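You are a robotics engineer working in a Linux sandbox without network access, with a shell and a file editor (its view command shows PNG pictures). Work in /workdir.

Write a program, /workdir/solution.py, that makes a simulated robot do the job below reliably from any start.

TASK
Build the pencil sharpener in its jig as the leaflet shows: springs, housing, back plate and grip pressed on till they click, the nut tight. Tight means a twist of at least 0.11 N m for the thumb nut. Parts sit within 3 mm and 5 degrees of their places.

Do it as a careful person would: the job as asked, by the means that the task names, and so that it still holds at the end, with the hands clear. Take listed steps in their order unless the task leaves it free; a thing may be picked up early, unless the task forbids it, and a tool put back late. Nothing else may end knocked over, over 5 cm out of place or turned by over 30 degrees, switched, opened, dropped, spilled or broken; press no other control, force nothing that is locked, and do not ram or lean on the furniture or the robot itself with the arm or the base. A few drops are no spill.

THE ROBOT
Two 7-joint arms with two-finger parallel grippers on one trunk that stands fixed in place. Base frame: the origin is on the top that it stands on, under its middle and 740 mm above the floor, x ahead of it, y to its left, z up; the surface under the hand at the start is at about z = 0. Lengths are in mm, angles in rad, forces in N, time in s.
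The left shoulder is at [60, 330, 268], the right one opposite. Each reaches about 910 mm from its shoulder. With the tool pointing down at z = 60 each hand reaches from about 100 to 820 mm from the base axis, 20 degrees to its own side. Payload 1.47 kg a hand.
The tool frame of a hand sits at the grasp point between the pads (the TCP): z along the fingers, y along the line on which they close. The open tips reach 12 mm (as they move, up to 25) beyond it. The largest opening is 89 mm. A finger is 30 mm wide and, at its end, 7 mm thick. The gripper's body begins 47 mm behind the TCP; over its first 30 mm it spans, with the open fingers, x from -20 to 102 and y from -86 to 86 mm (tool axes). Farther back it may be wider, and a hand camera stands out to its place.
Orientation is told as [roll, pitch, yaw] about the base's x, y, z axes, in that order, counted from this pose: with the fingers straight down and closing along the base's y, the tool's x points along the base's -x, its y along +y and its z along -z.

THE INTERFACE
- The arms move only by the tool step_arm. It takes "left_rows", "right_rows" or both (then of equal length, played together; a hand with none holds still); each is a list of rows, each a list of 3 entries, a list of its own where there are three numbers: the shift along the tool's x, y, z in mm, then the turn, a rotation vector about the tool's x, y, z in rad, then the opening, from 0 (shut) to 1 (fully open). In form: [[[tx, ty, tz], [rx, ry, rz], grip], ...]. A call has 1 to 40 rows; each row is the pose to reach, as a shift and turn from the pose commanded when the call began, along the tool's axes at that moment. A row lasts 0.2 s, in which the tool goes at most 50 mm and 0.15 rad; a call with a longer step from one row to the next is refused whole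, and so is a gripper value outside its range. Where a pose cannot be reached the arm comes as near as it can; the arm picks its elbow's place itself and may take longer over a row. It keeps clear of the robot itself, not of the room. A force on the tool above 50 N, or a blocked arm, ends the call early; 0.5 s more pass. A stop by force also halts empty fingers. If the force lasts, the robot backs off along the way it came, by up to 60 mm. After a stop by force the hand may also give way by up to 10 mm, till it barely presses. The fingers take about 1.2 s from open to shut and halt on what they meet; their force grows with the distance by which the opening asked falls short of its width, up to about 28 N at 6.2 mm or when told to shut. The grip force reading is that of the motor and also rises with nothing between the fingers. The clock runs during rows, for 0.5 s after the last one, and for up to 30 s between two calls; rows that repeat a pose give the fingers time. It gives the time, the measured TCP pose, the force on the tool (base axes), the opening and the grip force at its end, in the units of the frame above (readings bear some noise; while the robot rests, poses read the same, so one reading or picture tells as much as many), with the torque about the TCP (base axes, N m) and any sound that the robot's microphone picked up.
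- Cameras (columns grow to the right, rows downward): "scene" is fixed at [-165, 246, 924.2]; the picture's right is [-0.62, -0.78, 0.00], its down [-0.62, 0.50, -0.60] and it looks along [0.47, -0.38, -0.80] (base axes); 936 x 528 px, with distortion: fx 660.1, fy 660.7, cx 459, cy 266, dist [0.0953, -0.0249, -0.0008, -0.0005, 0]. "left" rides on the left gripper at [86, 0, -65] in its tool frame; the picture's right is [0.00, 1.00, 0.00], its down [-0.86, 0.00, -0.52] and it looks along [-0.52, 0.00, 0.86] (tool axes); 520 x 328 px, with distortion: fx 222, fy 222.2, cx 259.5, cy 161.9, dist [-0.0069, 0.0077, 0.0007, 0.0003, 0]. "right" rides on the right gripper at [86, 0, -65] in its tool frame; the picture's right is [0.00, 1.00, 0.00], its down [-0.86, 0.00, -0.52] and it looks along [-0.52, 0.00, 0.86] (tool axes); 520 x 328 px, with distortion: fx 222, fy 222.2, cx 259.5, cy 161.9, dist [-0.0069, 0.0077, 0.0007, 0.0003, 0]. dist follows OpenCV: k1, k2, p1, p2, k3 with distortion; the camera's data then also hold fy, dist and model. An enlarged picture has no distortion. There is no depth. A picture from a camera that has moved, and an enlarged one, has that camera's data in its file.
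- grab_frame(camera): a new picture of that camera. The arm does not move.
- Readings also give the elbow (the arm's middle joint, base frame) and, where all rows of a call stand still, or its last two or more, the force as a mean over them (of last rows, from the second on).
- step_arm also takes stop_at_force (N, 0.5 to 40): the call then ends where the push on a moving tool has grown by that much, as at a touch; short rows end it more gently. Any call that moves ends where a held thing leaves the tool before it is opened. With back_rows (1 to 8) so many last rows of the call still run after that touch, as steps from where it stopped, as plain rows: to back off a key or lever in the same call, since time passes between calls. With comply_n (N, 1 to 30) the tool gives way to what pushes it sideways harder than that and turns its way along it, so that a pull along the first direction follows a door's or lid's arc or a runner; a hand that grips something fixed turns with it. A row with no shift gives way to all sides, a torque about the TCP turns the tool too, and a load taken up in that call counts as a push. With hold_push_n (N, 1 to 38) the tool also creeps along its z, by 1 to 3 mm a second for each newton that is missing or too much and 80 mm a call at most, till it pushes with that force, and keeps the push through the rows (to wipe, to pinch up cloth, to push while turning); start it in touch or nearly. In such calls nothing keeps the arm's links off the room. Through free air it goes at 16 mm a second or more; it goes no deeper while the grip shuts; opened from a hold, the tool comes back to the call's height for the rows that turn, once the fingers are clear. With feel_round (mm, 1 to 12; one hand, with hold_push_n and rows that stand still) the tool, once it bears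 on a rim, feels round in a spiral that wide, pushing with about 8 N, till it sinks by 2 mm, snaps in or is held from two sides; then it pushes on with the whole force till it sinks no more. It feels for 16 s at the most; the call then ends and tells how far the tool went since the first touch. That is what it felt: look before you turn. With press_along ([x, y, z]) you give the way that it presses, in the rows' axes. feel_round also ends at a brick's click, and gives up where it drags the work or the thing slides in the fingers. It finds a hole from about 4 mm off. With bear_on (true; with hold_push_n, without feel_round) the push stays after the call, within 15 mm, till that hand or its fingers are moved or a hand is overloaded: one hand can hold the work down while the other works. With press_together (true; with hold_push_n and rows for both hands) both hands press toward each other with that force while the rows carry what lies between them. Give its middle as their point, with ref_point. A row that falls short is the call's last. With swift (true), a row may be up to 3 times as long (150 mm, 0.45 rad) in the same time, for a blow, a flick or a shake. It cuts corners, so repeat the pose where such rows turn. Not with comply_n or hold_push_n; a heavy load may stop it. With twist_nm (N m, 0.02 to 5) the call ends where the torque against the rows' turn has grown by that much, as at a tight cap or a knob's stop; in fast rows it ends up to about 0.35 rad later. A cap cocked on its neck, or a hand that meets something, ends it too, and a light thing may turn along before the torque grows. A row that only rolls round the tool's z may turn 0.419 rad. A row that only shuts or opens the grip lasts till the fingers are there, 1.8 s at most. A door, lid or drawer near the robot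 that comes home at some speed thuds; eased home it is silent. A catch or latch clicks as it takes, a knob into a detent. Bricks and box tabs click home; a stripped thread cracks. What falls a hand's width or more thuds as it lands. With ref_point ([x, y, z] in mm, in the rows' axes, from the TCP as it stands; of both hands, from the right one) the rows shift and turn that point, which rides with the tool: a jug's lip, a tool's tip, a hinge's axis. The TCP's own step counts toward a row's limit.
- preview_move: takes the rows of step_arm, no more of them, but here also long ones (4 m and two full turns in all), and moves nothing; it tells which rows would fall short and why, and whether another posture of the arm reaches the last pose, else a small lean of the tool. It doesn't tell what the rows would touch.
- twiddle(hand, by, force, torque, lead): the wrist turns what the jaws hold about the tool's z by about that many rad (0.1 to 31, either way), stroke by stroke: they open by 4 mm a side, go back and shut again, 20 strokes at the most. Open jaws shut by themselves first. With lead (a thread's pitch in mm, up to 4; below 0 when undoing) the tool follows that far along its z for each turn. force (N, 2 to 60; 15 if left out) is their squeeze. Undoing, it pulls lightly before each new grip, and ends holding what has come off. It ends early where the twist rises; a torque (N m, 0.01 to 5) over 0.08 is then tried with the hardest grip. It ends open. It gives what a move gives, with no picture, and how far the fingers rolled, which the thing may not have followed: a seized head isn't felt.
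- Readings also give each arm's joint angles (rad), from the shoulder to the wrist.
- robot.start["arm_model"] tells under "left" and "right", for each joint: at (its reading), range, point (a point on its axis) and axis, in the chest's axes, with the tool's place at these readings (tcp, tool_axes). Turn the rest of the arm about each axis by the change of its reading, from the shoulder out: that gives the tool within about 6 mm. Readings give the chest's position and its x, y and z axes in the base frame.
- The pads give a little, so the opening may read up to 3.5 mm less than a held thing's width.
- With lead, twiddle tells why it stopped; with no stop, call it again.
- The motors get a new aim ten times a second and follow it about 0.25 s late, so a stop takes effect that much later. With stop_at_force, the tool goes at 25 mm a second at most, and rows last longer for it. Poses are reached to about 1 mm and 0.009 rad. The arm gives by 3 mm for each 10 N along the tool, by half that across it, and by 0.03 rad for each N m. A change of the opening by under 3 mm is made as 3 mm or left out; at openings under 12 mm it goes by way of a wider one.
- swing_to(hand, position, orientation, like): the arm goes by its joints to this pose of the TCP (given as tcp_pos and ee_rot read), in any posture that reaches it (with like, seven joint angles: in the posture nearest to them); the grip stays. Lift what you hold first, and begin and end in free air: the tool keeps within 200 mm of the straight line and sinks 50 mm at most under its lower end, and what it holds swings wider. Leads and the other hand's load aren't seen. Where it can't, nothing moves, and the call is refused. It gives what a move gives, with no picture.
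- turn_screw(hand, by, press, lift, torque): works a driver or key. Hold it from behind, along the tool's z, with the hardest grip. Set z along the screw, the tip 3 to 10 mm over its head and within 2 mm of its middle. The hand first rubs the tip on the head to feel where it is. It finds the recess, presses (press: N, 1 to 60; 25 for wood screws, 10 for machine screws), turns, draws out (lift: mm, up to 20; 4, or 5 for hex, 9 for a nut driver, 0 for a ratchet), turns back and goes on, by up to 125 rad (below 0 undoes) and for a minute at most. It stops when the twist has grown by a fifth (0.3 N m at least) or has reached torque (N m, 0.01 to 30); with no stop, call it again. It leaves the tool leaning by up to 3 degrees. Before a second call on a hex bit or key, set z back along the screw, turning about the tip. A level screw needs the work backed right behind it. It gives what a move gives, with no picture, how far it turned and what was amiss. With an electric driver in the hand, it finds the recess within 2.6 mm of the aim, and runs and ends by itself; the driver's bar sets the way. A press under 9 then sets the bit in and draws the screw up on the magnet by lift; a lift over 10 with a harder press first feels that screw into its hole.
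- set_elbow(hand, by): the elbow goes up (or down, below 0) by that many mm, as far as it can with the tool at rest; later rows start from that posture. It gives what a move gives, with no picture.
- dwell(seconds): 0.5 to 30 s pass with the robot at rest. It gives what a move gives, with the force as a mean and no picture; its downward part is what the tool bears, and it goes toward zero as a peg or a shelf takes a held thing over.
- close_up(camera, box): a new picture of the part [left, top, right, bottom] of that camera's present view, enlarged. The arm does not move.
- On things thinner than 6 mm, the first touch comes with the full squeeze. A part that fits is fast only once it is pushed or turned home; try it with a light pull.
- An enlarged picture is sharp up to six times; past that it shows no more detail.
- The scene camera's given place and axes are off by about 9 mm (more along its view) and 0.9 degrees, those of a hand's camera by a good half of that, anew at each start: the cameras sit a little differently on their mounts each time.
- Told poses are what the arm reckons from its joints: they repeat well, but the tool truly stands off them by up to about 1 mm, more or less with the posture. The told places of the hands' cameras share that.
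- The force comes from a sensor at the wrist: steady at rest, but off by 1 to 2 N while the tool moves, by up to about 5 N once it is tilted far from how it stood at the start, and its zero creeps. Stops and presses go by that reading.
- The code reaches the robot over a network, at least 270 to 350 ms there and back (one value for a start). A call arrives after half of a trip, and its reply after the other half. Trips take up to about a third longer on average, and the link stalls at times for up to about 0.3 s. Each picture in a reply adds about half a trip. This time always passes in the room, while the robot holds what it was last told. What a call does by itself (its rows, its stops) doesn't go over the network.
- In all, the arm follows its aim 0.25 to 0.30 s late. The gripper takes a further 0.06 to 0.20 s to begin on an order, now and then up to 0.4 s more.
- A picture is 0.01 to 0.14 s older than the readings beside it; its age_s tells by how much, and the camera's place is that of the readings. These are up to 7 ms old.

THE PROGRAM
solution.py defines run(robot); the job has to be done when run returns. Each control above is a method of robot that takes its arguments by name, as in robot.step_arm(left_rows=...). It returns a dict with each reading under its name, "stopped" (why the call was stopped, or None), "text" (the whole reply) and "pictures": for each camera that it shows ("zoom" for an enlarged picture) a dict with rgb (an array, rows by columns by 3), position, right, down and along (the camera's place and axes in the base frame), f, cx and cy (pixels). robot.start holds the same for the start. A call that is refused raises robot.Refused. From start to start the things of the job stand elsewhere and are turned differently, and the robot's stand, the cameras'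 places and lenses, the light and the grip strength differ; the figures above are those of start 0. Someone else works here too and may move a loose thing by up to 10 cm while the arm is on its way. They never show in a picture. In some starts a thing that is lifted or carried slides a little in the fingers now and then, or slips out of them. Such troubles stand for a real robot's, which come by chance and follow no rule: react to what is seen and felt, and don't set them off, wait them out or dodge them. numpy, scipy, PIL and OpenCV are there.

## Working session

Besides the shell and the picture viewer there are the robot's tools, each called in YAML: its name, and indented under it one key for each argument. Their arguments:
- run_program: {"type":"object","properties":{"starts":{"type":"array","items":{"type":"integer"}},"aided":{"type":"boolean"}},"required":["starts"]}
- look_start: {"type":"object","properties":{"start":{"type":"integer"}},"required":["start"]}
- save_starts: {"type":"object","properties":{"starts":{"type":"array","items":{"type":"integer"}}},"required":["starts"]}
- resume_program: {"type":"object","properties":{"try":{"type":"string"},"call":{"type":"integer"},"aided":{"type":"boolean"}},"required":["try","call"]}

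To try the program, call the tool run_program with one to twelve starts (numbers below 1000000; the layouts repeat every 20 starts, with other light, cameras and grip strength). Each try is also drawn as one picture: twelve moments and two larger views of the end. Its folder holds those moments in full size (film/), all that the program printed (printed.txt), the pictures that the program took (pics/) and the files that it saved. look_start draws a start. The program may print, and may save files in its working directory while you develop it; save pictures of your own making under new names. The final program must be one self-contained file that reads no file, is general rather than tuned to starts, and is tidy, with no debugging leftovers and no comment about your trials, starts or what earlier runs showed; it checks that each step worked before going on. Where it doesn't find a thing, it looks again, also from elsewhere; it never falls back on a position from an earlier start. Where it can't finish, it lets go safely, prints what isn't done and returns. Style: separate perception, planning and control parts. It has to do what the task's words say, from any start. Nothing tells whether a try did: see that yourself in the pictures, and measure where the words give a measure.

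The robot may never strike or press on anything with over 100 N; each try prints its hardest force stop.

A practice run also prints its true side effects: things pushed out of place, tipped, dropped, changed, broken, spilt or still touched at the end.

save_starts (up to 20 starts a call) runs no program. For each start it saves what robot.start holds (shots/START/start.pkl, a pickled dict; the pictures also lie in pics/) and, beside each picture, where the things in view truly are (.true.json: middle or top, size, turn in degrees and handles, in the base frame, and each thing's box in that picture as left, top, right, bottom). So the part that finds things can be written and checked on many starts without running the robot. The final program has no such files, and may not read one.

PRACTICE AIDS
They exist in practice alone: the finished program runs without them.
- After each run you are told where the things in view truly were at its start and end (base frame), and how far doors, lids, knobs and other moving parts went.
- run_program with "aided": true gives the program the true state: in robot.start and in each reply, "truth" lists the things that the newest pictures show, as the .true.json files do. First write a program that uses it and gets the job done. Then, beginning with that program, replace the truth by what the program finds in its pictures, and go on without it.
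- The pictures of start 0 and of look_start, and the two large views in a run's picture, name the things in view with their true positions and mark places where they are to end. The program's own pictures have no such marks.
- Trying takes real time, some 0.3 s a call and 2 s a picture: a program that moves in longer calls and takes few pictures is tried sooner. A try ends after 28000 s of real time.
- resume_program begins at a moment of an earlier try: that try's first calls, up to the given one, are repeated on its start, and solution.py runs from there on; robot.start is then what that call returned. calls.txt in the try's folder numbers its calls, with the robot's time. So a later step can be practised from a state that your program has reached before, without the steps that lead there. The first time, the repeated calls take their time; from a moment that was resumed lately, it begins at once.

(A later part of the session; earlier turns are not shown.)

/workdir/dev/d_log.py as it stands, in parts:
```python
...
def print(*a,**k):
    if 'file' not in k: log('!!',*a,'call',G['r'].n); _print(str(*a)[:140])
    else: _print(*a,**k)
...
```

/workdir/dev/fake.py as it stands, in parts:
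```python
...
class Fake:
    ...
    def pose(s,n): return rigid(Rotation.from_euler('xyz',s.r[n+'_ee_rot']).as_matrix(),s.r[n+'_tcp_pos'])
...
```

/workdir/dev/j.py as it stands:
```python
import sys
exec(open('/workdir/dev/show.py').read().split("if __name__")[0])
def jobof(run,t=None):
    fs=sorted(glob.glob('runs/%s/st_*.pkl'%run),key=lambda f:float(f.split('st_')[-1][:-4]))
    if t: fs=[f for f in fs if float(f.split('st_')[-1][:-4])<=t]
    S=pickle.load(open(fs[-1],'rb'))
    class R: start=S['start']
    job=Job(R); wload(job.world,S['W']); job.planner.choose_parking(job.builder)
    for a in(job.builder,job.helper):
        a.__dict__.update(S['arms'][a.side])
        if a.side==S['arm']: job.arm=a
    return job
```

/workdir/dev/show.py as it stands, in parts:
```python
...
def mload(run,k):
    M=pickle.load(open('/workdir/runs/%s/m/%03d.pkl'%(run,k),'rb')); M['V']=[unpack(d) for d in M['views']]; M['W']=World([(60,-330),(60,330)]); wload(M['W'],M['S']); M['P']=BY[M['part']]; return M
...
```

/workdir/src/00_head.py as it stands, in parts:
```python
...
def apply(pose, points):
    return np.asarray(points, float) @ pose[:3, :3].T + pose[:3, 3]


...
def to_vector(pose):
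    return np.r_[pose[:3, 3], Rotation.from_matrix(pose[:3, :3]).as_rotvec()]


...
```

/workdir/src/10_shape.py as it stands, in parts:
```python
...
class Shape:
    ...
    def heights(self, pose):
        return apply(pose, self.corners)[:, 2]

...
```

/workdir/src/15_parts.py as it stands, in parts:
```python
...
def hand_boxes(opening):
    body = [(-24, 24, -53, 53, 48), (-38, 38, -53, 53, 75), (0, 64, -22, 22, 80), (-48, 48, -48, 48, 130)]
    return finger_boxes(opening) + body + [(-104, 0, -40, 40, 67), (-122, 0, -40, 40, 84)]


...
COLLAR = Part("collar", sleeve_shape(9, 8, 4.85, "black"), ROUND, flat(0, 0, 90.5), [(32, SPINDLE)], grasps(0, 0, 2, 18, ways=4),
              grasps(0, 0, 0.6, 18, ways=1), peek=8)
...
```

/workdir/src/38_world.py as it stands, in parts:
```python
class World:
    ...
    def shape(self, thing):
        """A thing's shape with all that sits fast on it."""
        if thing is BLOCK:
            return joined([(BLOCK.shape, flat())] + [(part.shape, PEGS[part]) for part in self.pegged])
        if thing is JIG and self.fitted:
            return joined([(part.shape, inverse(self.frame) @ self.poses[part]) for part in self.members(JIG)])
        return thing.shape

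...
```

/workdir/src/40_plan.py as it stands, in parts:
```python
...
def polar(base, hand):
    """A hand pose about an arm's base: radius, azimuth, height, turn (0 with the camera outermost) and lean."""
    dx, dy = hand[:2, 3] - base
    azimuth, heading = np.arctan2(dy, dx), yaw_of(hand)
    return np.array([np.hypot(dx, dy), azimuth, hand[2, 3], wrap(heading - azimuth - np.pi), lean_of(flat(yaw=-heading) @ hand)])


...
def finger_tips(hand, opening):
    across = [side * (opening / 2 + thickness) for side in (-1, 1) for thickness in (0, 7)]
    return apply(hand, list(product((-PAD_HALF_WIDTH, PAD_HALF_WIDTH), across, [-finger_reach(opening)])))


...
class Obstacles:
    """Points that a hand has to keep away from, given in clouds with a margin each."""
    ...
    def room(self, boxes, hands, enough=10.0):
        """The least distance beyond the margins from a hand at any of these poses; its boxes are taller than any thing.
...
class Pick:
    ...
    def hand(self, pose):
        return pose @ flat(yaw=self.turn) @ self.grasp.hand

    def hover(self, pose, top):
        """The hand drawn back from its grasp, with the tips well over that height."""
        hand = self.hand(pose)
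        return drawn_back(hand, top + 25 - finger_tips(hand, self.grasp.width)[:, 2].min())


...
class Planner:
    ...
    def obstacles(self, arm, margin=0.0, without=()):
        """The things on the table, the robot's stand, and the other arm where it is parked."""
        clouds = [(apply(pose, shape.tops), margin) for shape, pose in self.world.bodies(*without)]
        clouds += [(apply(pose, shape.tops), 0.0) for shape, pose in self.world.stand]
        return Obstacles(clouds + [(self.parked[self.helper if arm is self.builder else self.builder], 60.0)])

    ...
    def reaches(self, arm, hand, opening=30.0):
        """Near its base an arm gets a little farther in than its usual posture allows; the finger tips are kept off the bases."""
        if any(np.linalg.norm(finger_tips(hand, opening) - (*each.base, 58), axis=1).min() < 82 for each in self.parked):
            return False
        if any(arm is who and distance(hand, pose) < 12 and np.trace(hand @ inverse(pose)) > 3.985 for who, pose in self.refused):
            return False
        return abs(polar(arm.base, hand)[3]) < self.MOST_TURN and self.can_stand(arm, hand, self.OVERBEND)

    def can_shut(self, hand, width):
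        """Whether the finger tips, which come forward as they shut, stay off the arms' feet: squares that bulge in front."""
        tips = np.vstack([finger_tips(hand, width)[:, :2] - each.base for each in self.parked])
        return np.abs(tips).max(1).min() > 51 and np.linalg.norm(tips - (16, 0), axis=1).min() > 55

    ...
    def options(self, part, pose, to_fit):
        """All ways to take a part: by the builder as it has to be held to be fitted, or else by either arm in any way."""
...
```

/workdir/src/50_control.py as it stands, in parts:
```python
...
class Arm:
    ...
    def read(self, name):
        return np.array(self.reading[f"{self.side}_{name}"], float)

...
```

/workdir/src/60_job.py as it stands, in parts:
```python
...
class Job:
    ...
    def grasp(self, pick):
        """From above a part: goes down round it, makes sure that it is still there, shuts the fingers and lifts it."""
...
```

```bash
cd /workdir && cat src/50_control.py; cat dev/rep.py
```

```text
# =============================================================================
# Control
# =============================================================================

class Setback(Exception):
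    """Something went wrong in a step, which is then begun again."""


class Unreachable(Setback):
    """The arm can't get to a pose."""


class Stuck(Exception):
    """A step can't be done."""


class Arm:
    """One arm with its gripper and camera.  It keeps count of the pose last commanded, as rows start from that."""

    ROW_SHIFT, CARRYING_SHIFT, ROW_TURN, ROWS = 45.0, 24.0, 0.14, 40
    LOOKOUT_HEIGHT = 330.0

    def __init__(self, robot, side):
        self.robot, self.side = robot, side
        self.reading = robot.start
        self.joints = Kinematics(robot.start["arm_model"][side], robot.start["chest position"])
        self.base = self.joints.base
        self.aim, self.grip = self.pose, 1.0
        picture = robot.start["pictures"][side]
        self.told_mount = inverse(self.pose) @ rigid(camera_axes(picture), picture["position"])
        self.mount, self.calibrated = self.told_mount, False
        self.lens = picture["f"], np.array([picture["cx"], picture["cy"]]), np.array(picture["rgb"].shape[1::-1])
        self.load_width = None
        self.sounds = []

    def read(self, name):
        return np.array(self.reading[f"{self.side}_{name}"], float)

    @property
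    def pose(self):
        return rigid(Rotation.from_euler("xyz", self.read("ee_rot")).as_matrix(), self.read("tcp_pos"))

    @property
    def opening(self):
        return float(self.read("grip_width"))

    def call(self, control, **arguments):
        """Orders a move; returns why it was stopped, or None."""
        try:
            self.reading = getattr(self.robot, control)(**arguments)
        except self.robot.Refused as refusal:
            raise Unreachable(f"the {self.side} arm refused a move: {refusal}") from refusal
        if self.reading.get("heard"):
            self.sounds.append(self.reading["heard"])
        return self.reading["stopped"]

    def check_load(self):
        if self.load_width is not None and self.opening < self.load_width - min(3.5, self.load_width / 2):
            self.load_width = None
            raise Setback("the part slipped out of the fingers")

    def rows(self, poses):
        steps = [to_vector(inverse(self.aim) @ pose) for pose in poses]
        return {f"{self.side}_rows": [[(TOOL_AXES * s[:3]).tolist(), (TOOL_AXES * s[3:]).tolist(), self.grip] for s in steps]}

    def can_follow(self, poses):
        """Whether the joints, and the robot's own body, let the hand pass through these poses."""
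        path = steps_along([self.aim, *poses], self.ROW_SHIFT, self.ROW_TURN)[:self.ROWS]
        return "every row is in reach" in self.robot.preview_move(**self.rows(path))["text"]

    def follow(self, poses, stride=ROW_SHIFT, **options):
        """Moves through the poses in straight lines; returns why the move ended early, or None."""
        path = steps_along([self.aim, *poses], stride, self.ROW_TURN)
        for first in range(0, len(path), self.ROWS):
            part = path[first:first + self.ROWS]
            stopped = self.call("step_arm", **self.rows(part), **options)
            if not stopped and distance(self.pose, part[-1]) > 15:
                stopped = "the arm fell short"
            self.aim = nearest_on([self.aim, *part], self.pose) if stopped else part[-1]
            self.check_load()
            if stopped:
                return stopped
        return None

    def go(self, poses, **options):
        """A move that has to get through."""
        stopped = self.follow(poses, **options)
        if stopped:
            raise (Unreachable if "blocked" in stopped else Setback)(f"a move of the {self.side} arm ended early: {stopped}")

    def swing(self, goal):
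        """Goes by the joints, into the posture with the elbow straight above the line from the base to the hand."""
        like = self.joints.solve(goal)
        stopped = self.call("swing_to", hand=self.side, position=goal[:3, 3].tolist(), like=None if like is None else like.tolist(),
                            orientation=Rotation.from_matrix(goal[:3, :3]).as_euler("xyz").tolist())
        self.aim = self.pose if stopped else goal
        self.check_load()
        if stopped:
            raise (Unreachable if "blocked" in stopped else Setback)(f"a swing of the {self.side} arm ended early: {stopped}")

    def arrive(self, goal, wiggle=0.025):
        """Comes to the pose from a little above and aside in yaw, since very small steps are not made."""
        for _ in range(3):
            stopped = self.follow([goal @ flat(0, 0, 3.5, wiggle), goal], stop_at_force=6)
            miss = to_vector(inverse(goal) @ self.pose)
            if stopped or (np.hypot(*miss[:2]) < 0.3 and np.abs(miss[3:]).max() < 0.006):
                break
            self.aim = self.pose

    def open_to(self, width):
        self.grip, self.load_width = float(np.clip(width / FULL_OPENING, 0, 1)), None
        self.call("step_arm", **self.rows([self.aim]))

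    def press(self, most=30.0, step=3.0):
        """Pushes straight down till there is a click, and eases off; tells whether it clicked.

        The arm bends outwards as it pushes, so the aim leans inwards to match.
        """
        start, rest, heard = self.pose, self.read("ft_force"), len(self.sounds)
        outward = unit(start[:2, 3] - self.base)
        for _ in range(9):
            force = self.read("ft_force") - rest
            if "snap" in self.sounds[heard:] or force[2] > most:
                break
            drift = self.pose[:2, 3] - start[:2, 3] - 0.15 * force[:2]
            self.follow([shifted(self.aim, *(-0.25 * step * outward - 0.7 * drift), -step)] * 2)
        self.follow([shifted(start, dz=self.pose[2, 3] - start[2, 3] - 0.5)])
        return "snap" in self.sounds[heard:]

    def roll(self, angle, **options):
        """Shuts the fingers, turns about the hand's axis, anticlockwise as seen from above, and opens them again."""
        opening, turns = self.opening, np.r_[np.zeros(7), np.linspace(0, angle, 2 + int(abs(angle) / 0.405))[1:]]
        stopped = self.call("step_arm", **{f"{self.side}_rows": [[[0, 0, 0], [0, 0, -turn], 0.0] for turn in turns.tolist()]}, **options)
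        self.aim = self.pose
        self.open_to(opening)
        return stopped

    def twiddle(self, angle, lead, torque):
        stopped = self.call("twiddle", hand=self.side, by=angle, lead=lead, torque=torque)
        self.aim, self.grip = self.pose, self.opening / FULL_OPENING
        return stopped

    def picture(self, box):
        picture = self.robot.close_up(camera=self.side, box=[float(v) for v in box])["pictures"]["zoom"]
        hand = rigid(camera_axes(picture) @ self.told_mount[:3, :3].T, self.read("tcp_pos"))
        return View(picture, hand, self.mount, self.opening)

    def picture_of(self, points, margin=4.0):
        """The largest picture that holds these points."""
        focal, centre, size = self.lens
        local = apply(inverse(self.pose @ self.mount), points)
        pixels = (centre + focal * local[:, :2] / np.maximum(local[:, 2:], 1.0)).clip(0, size)
        low, high = pixels.min(0) - margin, pixels.max(0) + margin
        span = size * np.clip(((high - low) / size).max(), 1 / 6, 1)
        corner = ((low + high - span) / 2).clip(0, size - span)
        return self.picture([*corner, *(corner + span)])

    def whole_picture(self):
        return self.picture([0, 0, *self.lens[2]])

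    def panorama(self):
        """Enlarged pictures of all that lies above the fingers in the camera's view."""
        return [self.picture([left, top, left + 200, top + 126]) for top in (0, 114) for left in (0, 160, 320)]


def camera_axes(picture):
    return Rotation.from_matrix(np.c_[picture["right"], picture["down"], picture["along"]]).as_matrix()


def nearest_on(path, pose):
    """The pose on the path that lies nearest to the given one."""
    options = []
    for a, b in zip(path, path[1:]):
        run = b[:3, 3] - a[:3, 3]
        options.append(between(a, b, np.clip((pose[:3, 3] - a[:3, 3]) @ run / (run @ run + 1e-9), 0, 1)))
    return min(options, key=lambda option: np.linalg.norm(to_vector(inverse(option) @ pose) * [1, 1, 1, 30, 30, 30]))


def rep(f,*pairs):
    p='/workdir/src/'+f if '/' not in f else f; s=open(p).read()
    for a,b in zip(pairs[::2],pairs[1::2]):
        assert s.count(a)==1,(s.count(a),a)
        s=s.replace(a,b)
    open(p,'w').write(s)
```

```bash
cd /workdir && ls -d runs/*start112 runs/*start12 runs/*start132 runs/*start32 runs/*start52 2>/dev/null; for r in $(ls -d runs/04*start112); do echo $r; grep -n -A7 "approach.*lean0\.[1-9]" $r/log.txt | cut -c1-220 | head -30; done; ls runs/046_start132 | head -20; cat runs/046_start132/printed.txt | head -30 | cut -c1-200; RAW=1 python dev/crop.py 046_start132:2 046_start132:3 2>&1 | tail -3 | cut -c1-200
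```

```text
runs/030_start12
runs/032_start12
runs/033_start12
runs/034_start12
runs/035_start12
runs/036_start12
runs/037_start12
runs/042_start12
runs/044_start112
runs/046_start132
runs/044_start112
24:   approach right FETCH [112.1    0.53  62.74   0.     0.5 ] w18 aside7 lean0.5 c3.4 t126.8
25-  001 locate collar 0.68 [0.3 0.7 -0.0|-0.000 0.000 -0.000] True truth[-0.7 -0.2 -0.2] yaw -92.0 tilt 0
26-  002 locate collar 0.67 [0.2 0.2 -0.0|-0.000 0.000 -0.000] True truth[-0.9 -0.4 -0.2] yaw -92.0 tilt 0
27-  003 locate_held collar 0.67 (firm 0.67 loose 0.68) [0.9 -1.0 -0.2|0.002 0.017 0.001]  truth[-0.3 -1.4 -0.5] yaw -90.0 tilt 1
28-  004 locate_held collar 0.70 (firm 0.70 loose 0.73) [0.9 -0.9 -0.1|0.002 0.019 0.001]  truth[-0.7 -1.2 -0. ] yaw -90.0 tilt 1
29-   grasp w 16.8 now 16.8 F[-0.2 -0.3  0.5]
30-  005 locate_held collar 0.69 (firm 0.69 loose 0.72) [0.9 -0.8 -0.1|0.002 0.020 0.001]  truth[-0.8 -1.1 -0. ] yaw -90.0 tilt 1
31-   # 92 step_arm touch  [327.5, -225.5, 30.4] t 153.5
--
114:   approach right FETCH [142.63   1.25  67.73   0.     0.3 ] w16 aside12 lean0.3 c0.9 t406.6
115-  051 locate bush 0.77 [-0.3 0.9 -0.1|-0.000 -0.000 0.000] True truth[ 0.2 -0.5 -0.2] yaw -123.0 tilt 0
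116-  052 locate bush 0.78 [-0.2 -0.4 -0.1|0.000 -0.000 0.000] True truth[ 0.4 -0.1 -0.2] yaw -123.0 tilt 0
117-  053 locate_held bush 0.85 (firm 0.85 loose 0.87) [0.6 -0.4 -0.4|0.001 0.024 -0.001]  truth[ 0.3 -0.1 -0.1] yaw -124.0 tilt 0
118-  054 locate_held bush 0.83 (firm 0.83 loose 0.85) [0.6 -0.4 -0.4|0.001 0.024 -0.001]  truth[ 0.9  0.2 -0.2] yaw -124.0 tilt 0
119-   grasp w 15.2 now 15.2 F[-0.1 -0.2 -0.3]
120-  055 locate_held bush 0.84 (firm 0.84 loose 0.87) [0.6 -0.4 -0.4|0.001 0.024 -0.001]  truth[ 0.8  0.2 -0.2] yaw -124.0 tilt 0
121-   # 268 step_arm touch  [246.3, -75.2, 30.8] t 433.5
--
262:   approach right FETCH [119.91  -0.69  60.69   0.04   0.3 ] w42 aside12 lean0.3 c0.9 t925.4
263-  122 locate ring gear 0.64 [-0.4 -0.4 -0.2|0.000 0.000 0.005] True truth[-0.  -0.1 -0.2] yaw -55.0 tilt 0
264-  123 locate ring gear 0.60 [-0.2 -0.1 -0.1|-0.000 -0.000 0.001] True truth[-0.2 -0.2 -0.1] yaw -55.0 tilt 0
265-  124 locate_held ring gear 0.60 (firm 0.60 loose 0.60) [-0.0 -0.1 -0.3|-0.003 -0.003 0.008]  truth[-0.3 -0.6  0. ] yaw -54.0 tilt 0
266-  125 locate_held ring gear 0.51 (firm 0.51 loose 0.52) [0.4 -0.3 -0.4|0.001 0.009 0.005]  truth[ 0.6 -0.6 -0.5] yaw -54.0 tilt 0
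267-   grasp w 40.4 now 40.4 F[-0.3  0.3  0.1]
268-  126 locate_held ring gear 0.52 (firm 0.52 loose 0.52) [0.3 -0.3 -0.4|0.000 0.008 -0.001]  truth[ 0.7 -0.5 -0.5] yaw -54.0 tilt 0
269-   # 613 step_arm touch  [365.9, -411.4, 31.8] t 950.7
--
374:   approach right FETCH [120.68  -1.44  67.76   0.     0.45] w24 aside13 lean0.45 c1.4 t1245.6
375-  186 locate thumb nut 0.81 [0.8 0.4 -0.0|-0.000 0.000 0.000] True truth[-0.7 -0.1  0.1] yaw -121.0 tilt 0
376-  187 locate thumb nut 0.79 [0.2 -0.9 -0.1|-0.000 -0.000 0.000] True truth[-0.9  0.8  0.2] yaw -121.0 tilt 0
calls.txt
film
film.png
log.txt
m
pics
printed.txt
solution.py
st_105.1.pkl
st_221.0.pkl
st_269.4.pkl
st_317.2.pkl
st_368.8.pkl
st_77.1.pkl
Setback in 'fit the chuck': the fingers didn't get hold of the collar.
Setback in 'fit the bush': dropped on purpose.
Setback in 'fit the bush': there is no way to take the bush.
Setback in 'fit the bush': there is no way to take the bush.
Setback in 'fit the bush': there is no way to take the bush.
Setback in 'fit the bush': there is no way to take the bush.
Setback in 'fit the bush': there is no way to take the bush.
Setback in 'fit the bush': there is no way to take the bush.
Setback in 'fit the bush': there is no way to take the bush.
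Setback in 'fit the bush': there is no way to take the bush.
Setback in 'fit the bush': there is no way to take the bush.
Stopped: can't fit the bush
```

View /workdir/pics/o.png

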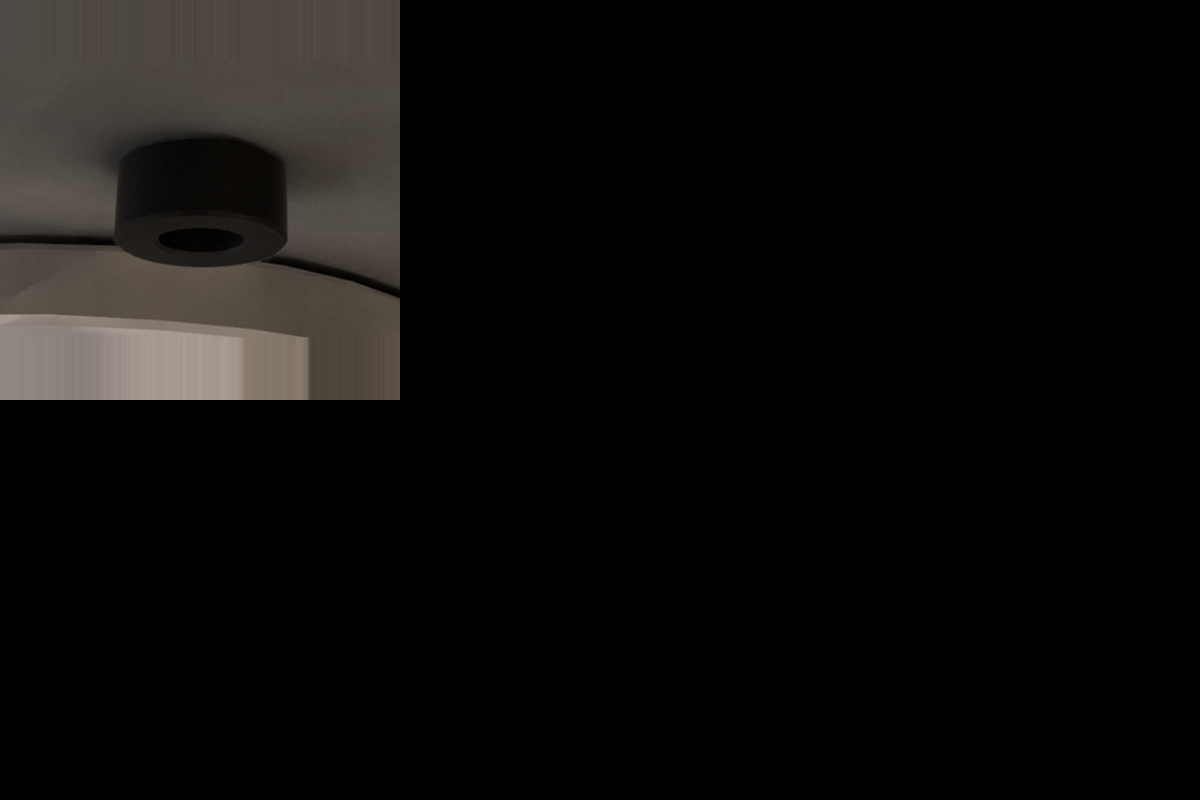

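```bash
cd /workdir && ls runs/046_start132/pics | sed -n 20,34p; cat > /tmp/c.py <<'E'
exec(open('/workdir/dev/j.py').read())
np.set_printoptions(suppress=True,linewidth=200,precision=2)
ims=[]
for k in (2,3):
    M=mload('046_start132',k); v=M['V'][0]; print(v.hand[:3,3],to_vector(v.hand)[3:],v.opening, polar(np.array([60.1,-329.9]),v.hand), finger_tips(v.hand,v.opening)-(60.1,-329.9,0)); ims.append(v.rgb[:,:,::-1])
cv2.imwrite('pics/o.png',np.hstack(ims))
E
python /tmp/c.py 2>&1 | cut -c1-200 | head -30
```

```text
022_zoom.png
028_zoom.json
028_zoom.png
034_zoom.json
034_zoom.png
040_zoom.json
040_zoom.png
046_zoom.json
046_zoom.png
052_zoom.json
052_zoom.png
058_zoom.json
058_zoom.png
065_zoom.json
065_zoom.png
[ 142.9 -277.4   30.7] [-0.58 -0.25 -2.27] 88.8 [98.04  0.57 30.7   0.24  0.5 ] [[ 56.42  89.2   12.57]
 [ 51.36  94.04  12.58]
 [120.59  27.81  12.43]
 [125.65  22.97  12.42]
 [ 37.03  68.89  27.92]
 [ 31.97  73.73  27.93]
 [101.2    7.51  27.79]
 [106.26   2.67  27.77]]
[ 143.4 -277.1   31.4] [-0.58 -0.25 -2.27] 0.0 [98.62  0.56 31.4   0.24  0.5 ] [[84.95 54.58  2.47]
 [79.89 59.42  2.48]
 [84.95 54.58  2.47]
 [90.   49.74  2.46]
 [65.55 34.28 17.81]
 [60.49 39.12 17.82]
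 [65.55 34.28 17.81]
 [70.6  29.44 17.8 ]]
```

View /workdir/pics/o.png

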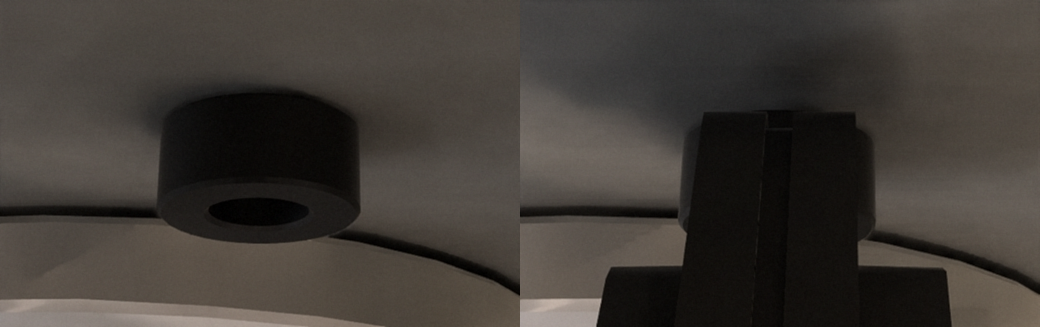

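```bash
cd /workdir && cat > /tmp/b.py <<'E'
exec(open('/workdir/dev/j.py').read())
np.set_printoptions(suppress=True,linewidth=200,precision=2)
job=jobof('046_start132',106); W=job.world; P=job.planner
part=COLLAR; pose=W.poses[part]; print(pose[:3,3],part.shape.height,part.handles,part.grasps)
itself = Obstacles([(apply(pose, points), 0.0) for points in (part.shape.tops, part.shape.corners)])
n=0
for pick in P.options(part,pose,False):
    ob=P.obstacles(pick.arm,without=[part])
    boxes, hands = hand_boxes(pick.grasp.opening), [pick.hand(pose), pick.hover(pose, part.shape.heights(pose).max())]
    r=ob.room(boxes,hands); s=itself.room(boxes,hands[:1])
    if r>2 and s>1 and P.can_shut(hands[0],pick.grasp.width) and P.reaches(pick.arm,hands[0],pick.grasp.opening):
        print(pick.arm.side,round(pick.cost,1),pick.grasp.lean,pick.grasp.aside,pick.grasp.gape,round(r,1),round(s,1),polar(pick.arm.base,hands[0]), round(min(np.linalg.norm(finger_tips(hands[0], pick.grasp.opening) - (*job.builder.base, 58), axis=1)),1)); n+=1
        if n>40: break
E
python /tmp/b.py 2>&1 | cut -c1-320 | head -70
```

```text
[ 133.26 -285.29    0.4 ] 7.76 [Grasp(x=0, y=0, tip=0.6, width=18, yaw=3.141592653589793, aside=0.0, lean=0.0, gape=12.0, frame=array([[ 1., -0.,  0.,  0.],
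       [ 0.,  1.,  0.,  0.],
       [ 0.,  0.,  1.,  0.],
       [ 0.,  0.,  0.,  1.]]))] [Grasp(x=0, y=0, tip=2, width=18, yaw=3.141592653589793, aside=0.0, lean=0.0, gape=12.0, frame=array([[ 1., -0.,  0.,  0.],
       [ 0.,  1.,  0.,  0.],
       [ 0.,  0.,  1.,  0.],
       [ 0.,  0.,  0.,  1.]])), Grasp(x=0, y=0, tip=2, width=18, yaw=4.71238898038469, aside=0.0, lean=0.0, gape=12.0, frame=array([[ 1., -0.,  0.,  0.],
       [ 0.,  1.,  0.,  0.],
       [ 0.,  0.,  1.,  0.],
       [ 0.,  0.,  0.,  1.]])), Grasp(x=0, y=0, tip=2, width=18, yaw=6.283185307179586, aside=0.0, lean=0.0, gape=12.0, frame=array([[ 1., -0.,  0.,  0.],
       [ 0.,  1.,  0.,  0.],
       [ 0.,  0.,  1.,  0.],
       [ 0.,  0.,  0.,  1.]])), Grasp(x=0, y=0, tip=2, width=18, yaw=7.853981633974483, aside=0.0, lean=0.0, gape=12.0, frame=array([[ 1., -0.,  0.,  0.],
       [ 0.,  1.,  0.,  0.],
       [ 0.,  0.,  1.,  0.],
       [ 0.,  0.,  0.,  1.]]))]
right 3.6 0.4 1 12 10.0 6.0 [95.67  0.55 30.22  0.    0.4 ] 85.3
right 4.5 0.5 3 45 10.0 10.0 [96.61  0.55 30.58  0.    0.5 ] 87.8
right 4.8 0.5 3 90 10.0 10.0 [96.61  0.55 30.58  0.    0.5 ] 93.8
right 4.9 0.5 3 90 10.0 10.0 [96.28  0.58 30.58  0.23  0.5 ] 82.9
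right 5.1 0.5 1 45 10.0 10.0 [98.61  0.55 30.58  0.    0.5 ] 89.5
right 5.4 0.5 1 90 10.0 10.0 [98.61  0.55 30.58  0.    0.5 ] 95.4
right 5.4 0.5 1 90 10.0 10.0 [98.23  0.58 30.58  0.23  0.5 ] 84.7
right 5.4 0.5 1 90 10.0 10.0 [98.23  0.51 30.58 -0.23  0.5 ] 84.7
right 5.6 0.5 -1 45 10.0 10.0 [100.61   0.55  30.58   0.     0.5 ] 91.2
right 5.7 0.5 -1 45 10.0 10.0 [100.18   0.59  30.58   0.22   0.5 ] 83.4
right 5.7 0.5 -1 45 10.0 10.0 [100.18   0.51  30.58  -0.22   0.5 ] 83.4
right 5.9 0.5 -1 90 10.0 10.0 [100.61   0.55  30.58   0.     0.5 ] 97.1
right 6.0 0.5 -1 90 10.0 10.0 [100.18   0.59  30.58   0.22   0.5 ] 86.5
right 6.0 0.5 -1 90 10.0 10.0 [100.18   0.51  30.58  -0.22   0.5 ] 86.5
left 7.1 0.4 1 12 10.0 6.0 [615.64  -1.44  30.22   1.99   0.4 ] 85.3
left 8.0 0.5 3 45 10.0 10.0 [615.26  -1.44  30.58   1.98   0.5 ] 87.8
left 8.3 0.5 3 90 10.0 10.0 [615.26  -1.44  30.58   1.98   0.5 ] 93.8
left 8.4 0.5 3 90 10.0 10.0 [612.82  -1.44  30.58   2.25   0.5 ] 82.9
left 8.6 0.5 1 45 10.0 10.0 [614.46  -1.43  30.58   1.98   0.5 ] 89.5
left 8.8 0.5 1 90 10.0 10.0 [617.7   -1.43  30.58   1.72   0.5 ] 84.7
left 8.9 0.5 1 90 10.0 10.0 [614.46  -1.43  30.58   1.98   0.5 ] 95.4
left 8.9 0.5 1 90 10.0 10.0 [611.57  -1.44  30.58   2.25   0.5 ] 84.7
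left 9.0 0.5 -1 45 10.0 10.0 [617.41  -1.43  30.58   1.71   0.5 ] 83.4
left 9.1 0.5 -1 45 10.0 10.0 [613.66  -1.43  30.58   1.98   0.5 ] 91.2
left 9.2 0.5 -1 45 10.0 10.0 [610.32  -1.43  30.58   2.24   0.5 ] 83.4
left 9.3 0.5 -1 90 10.0 10.0 [617.41  -1.43  30.58   1.71   0.5 ] 86.5
left 9.4 0.5 -1 90 10.0 10.0 [613.66  -1.43  30.58   1.98   0.5 ] 97.1
left 9.5 0.5 -1 90 10.0 10.0 [610.32  -1.43  30.58   2.24   0.5 ] 86.5
```

```bash
cd /workdir && sed -n 1,140p src/15_parts.py
```

```text
BODY = (-82, 30, -29, 29)
BODY_CORNERS = (4.4, 13.5)
RODS = [(16.5, 16.5), (-16.5, -16.5)]
POSTS = [(-16.5, 16.5), (16.5, -16.5)]
ROLLER_ORBIT, CRANK_LENGTH = 10.5, 46.0


def jig_shape():
    shape = Shape(1.2)
    shape.box(-96, 54, -45, 45, 0, 10, "dark", corners=(4, 4), bevel=0.9)
    shape.box(-85.5, -29.5, -34, 34, 10, 22.5, "grey")
    shape.guide(-29.5, -23.5, -20, 20, 10, 15.5, "grey", 1.0, 1.5)
    for side in (1, -1):
        shape.box(-38, -14, side * 45, side * 67, 0, 3, "dark")
        shape.guide(6, 22, side * 23.5, side * 35.5, 10, 22.5, "grey", 1.0, 1.5)
        shape.guide(23.5, 29.5, side * 16, side * 22, 10, 15.5, "grey", 1.0, 1.5)
        for x0, x1, y0, y1 in ((-78, -66, 29.5, 35.5), (6, 18, 29.5, 35.5), (-88.5, -82.5, 12, 24), (30.5, 34.5, 16, 22)):
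            shape.guide(x0, x1, side * y0, side * y1, 10, 28, "brass", 1.0, 2.0)
    return shape


def block_shape():
    shape = Shape(1.5)
    shape.box(-100, 100, -25, 25, 0, 12, "wood", corners=(4.4, 4.4), bevel=0.5)
    return shape


def chuck_shape():
    shape = Shape(1.0)
    shape.box(-23, 23, -23, 23, 0, 12, "brass", corners=(7.5, 7.5), bevel=0.7, holes=[circle(0, 0, 5.5)])
    shape.arc(0, 0, 11.5, 5.5, side=-1)
    for side, (x, y) in zip((1, -1), RODS):
        shape.pin(x, y, 2.5, 12, 46, "steel", 1.5)
        shape.box(23, 40, side * 5, side * 13, 0, 10, "cream", bevel=1, weight=0.5)
    return shape


def front_plate_shape():
    shape = Shape(1.0)
    window, bores = (-75.5, -32.5, -23.5, 23.5), [(0, 0, 4.55)] + [(x, y, 3.1) for x, y in RODS]
    shape.box(*BODY, 0, 8, "teal", BODY_CORNERS, [rectangle(*window)] + [circle(*bore) for bore in bores], bevel=0.5)
    for z in (0, 8):
        shape.rim(*window, z, side=-1)
        for x, y, r in bores:
            shape.arc(x, y, z, r, side=-1)
    shape.cylinder(0, 0, 11, 8, 12.5, "teal", bore=8.4)
    for x, y in POSTS:
        shape.cylinder(x, y, 4, 8, 48, "teal")
        shape.pin(x, y, 2, 48, 58, "teal", 1.2)
    for lip in ((-21, 9, 24, 25.6), (-21, 9, -25.6, -24), (25, 26.6, -9, 9), (-78.6, -77, -9, 9)):
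        shape.box(*lip, 8, 12, "teal", bevel=0.6, weight=0.4)
    return shape


def spring_shape():
    shape = Shape(0.5)
    shape.cylinder(0, 0, 5, 0.6, 20, "steel", weight=0.4, foot=1)
    shape.cylinder(0, 0, 5, 20, 29, "black")
    return shape


def drawer_shape():
    shape = Shape(1.0)
    shape.solid(rectangle(-21, 21, -23, 23), 0, 54, "clear", clear=True)
    for z, inset, weight in ((2, 0, 1.0), (52, 0, 0.7), (54, 1, 0.7)):
        shape.rim(inset - 21, 21 - inset, inset - 23, 23 - inset, z, weight=weight)
    shape.uprights(-21, 21, -23, 23, 2, 52, weight=0.6)
    for side in (1, -1):
        shape.line((21, side * 20, 3), (21, side * 20, 51), (1, 0, 0))
        shape.line((side * 20, -22, 0), (side * 20, 22, 0), (side, 0, 0))
    shape.solid(rectangle(12.1, 16.3, -19.8, 19.8), 54, 54.1, "red")
    shape.rim(12.1, 16.3, -19.8, 19.8, 54.1, weight=2)
    return shape


def sleeve_shape(radius, height, bore, colour):
    shape = Shape(0.5)
    shape.cylinder(0, 0, radius, 0, height, colour, bore=bore, bevel=0.4)
    return shape


def spindle_shape():
    shape = Shape(0.5)
    shape.cylinder(0, 0, 3.5, 2, 10, "steel")
    shape.cylinder(0, 0, 8, 10, 15, "steel")
    shape.box(6.5, 14.8, -4.5, 4.5, 10.5, 14.3, "steel")
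    shape.pin(ROLLER_ORBIT, 0, 2, 14.3, 40, "steel", 1.2)
    shape.cylinder(0, 0, 4, 15, 65, "steel")
    shape.box(-2.8, 2.8, -2.8, 2.8, 65, 71, "steel", weight=2, foot=1)
    shape.pin(0, 0, 2.5, 72, 84, "steel", 1.5, taper=1)
    return shape


def roller_shape():
    shape = Shape(0.5)
    shape.cylinder(0, 0, 6, 0, 22, "steel", weight=0.4)
    shape.solid(circle(0, 0, 5), 22, 28, "brass", [circle(0, 0, 2.3)])
    shape.arc(0, 0, 28, 2.3, side=-1, weight=3)
    return shape


def ring_gear_shape():
    shape = Shape(0.8)
    shape.solid(circle(0, 0, 21), 0, 8, "cream", [circle(0, 0, 15.5)])
    shape.flanks(0, 0, 21, 0, 8)
    for z, weight in ((0, 0.5), (8, 1.0)):
        shape.arc(0, 0, z, 21, weight=weight)
    for x, y in POSTS:
        shape.cylinder(x, y, 4.7, 0, 8, "cream", bore=2.4, weight=2)
    return shape


def housing_shape():
    shape = Shape(1.5)
    inside, corners = (-79, 27, -26, 26), (1.4, 10.5)
    shape.box(*BODY, 0, 52, "red", BODY_CORNERS, [rectangle(*inside, corners)])
    for z in (0, 52):
        shape.rim(*inside, z, corners, side=-1)
    return shape


def back_plate_shape():
    shape = Shape(1.2)
    shape.box(*BODY, 3, 11, "teal", BODY_CORNERS, [circle(0, 0, 4.6)], bevel=0.6)
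    shape.arc(0, 0, 11, 4.6, side=-1, weight=2)
    return shape


def crank_shape():
    shape = Shape(0.6)
    taper = np.arcsin((9 - 6) / CRANK_LENGTH)
    ends = [(0, 9, -np.pi / 2 - taper, np.pi + 2 * taper), (-CRANK_LENGTH, 6, np.pi / 2 + taper, np.pi - 2 * taper)]
    outline = [(x + r * np.cos(a), r * np.sin(a)) for x, r, start, sweep in ends for a in start + np.linspace(0, sweep, 12)]
    shape.solid(np.array(outline), 0, 8, "steel", [rectangle(-3.2, 3.2, -3.2, 3.2)])
    for z in (0, 8):
        for x, r, start, sweep in ends:
            shape.arc(x, 0, z, r, start, sweep)
        shape.line((*outline[11], z), (*outline[12], z), (0, 1, 0.5))
        shape.line((*outline[23], z), (*outline[0], z), (0, -1, 0.5))
    for x, r, _, _ in ends:
```

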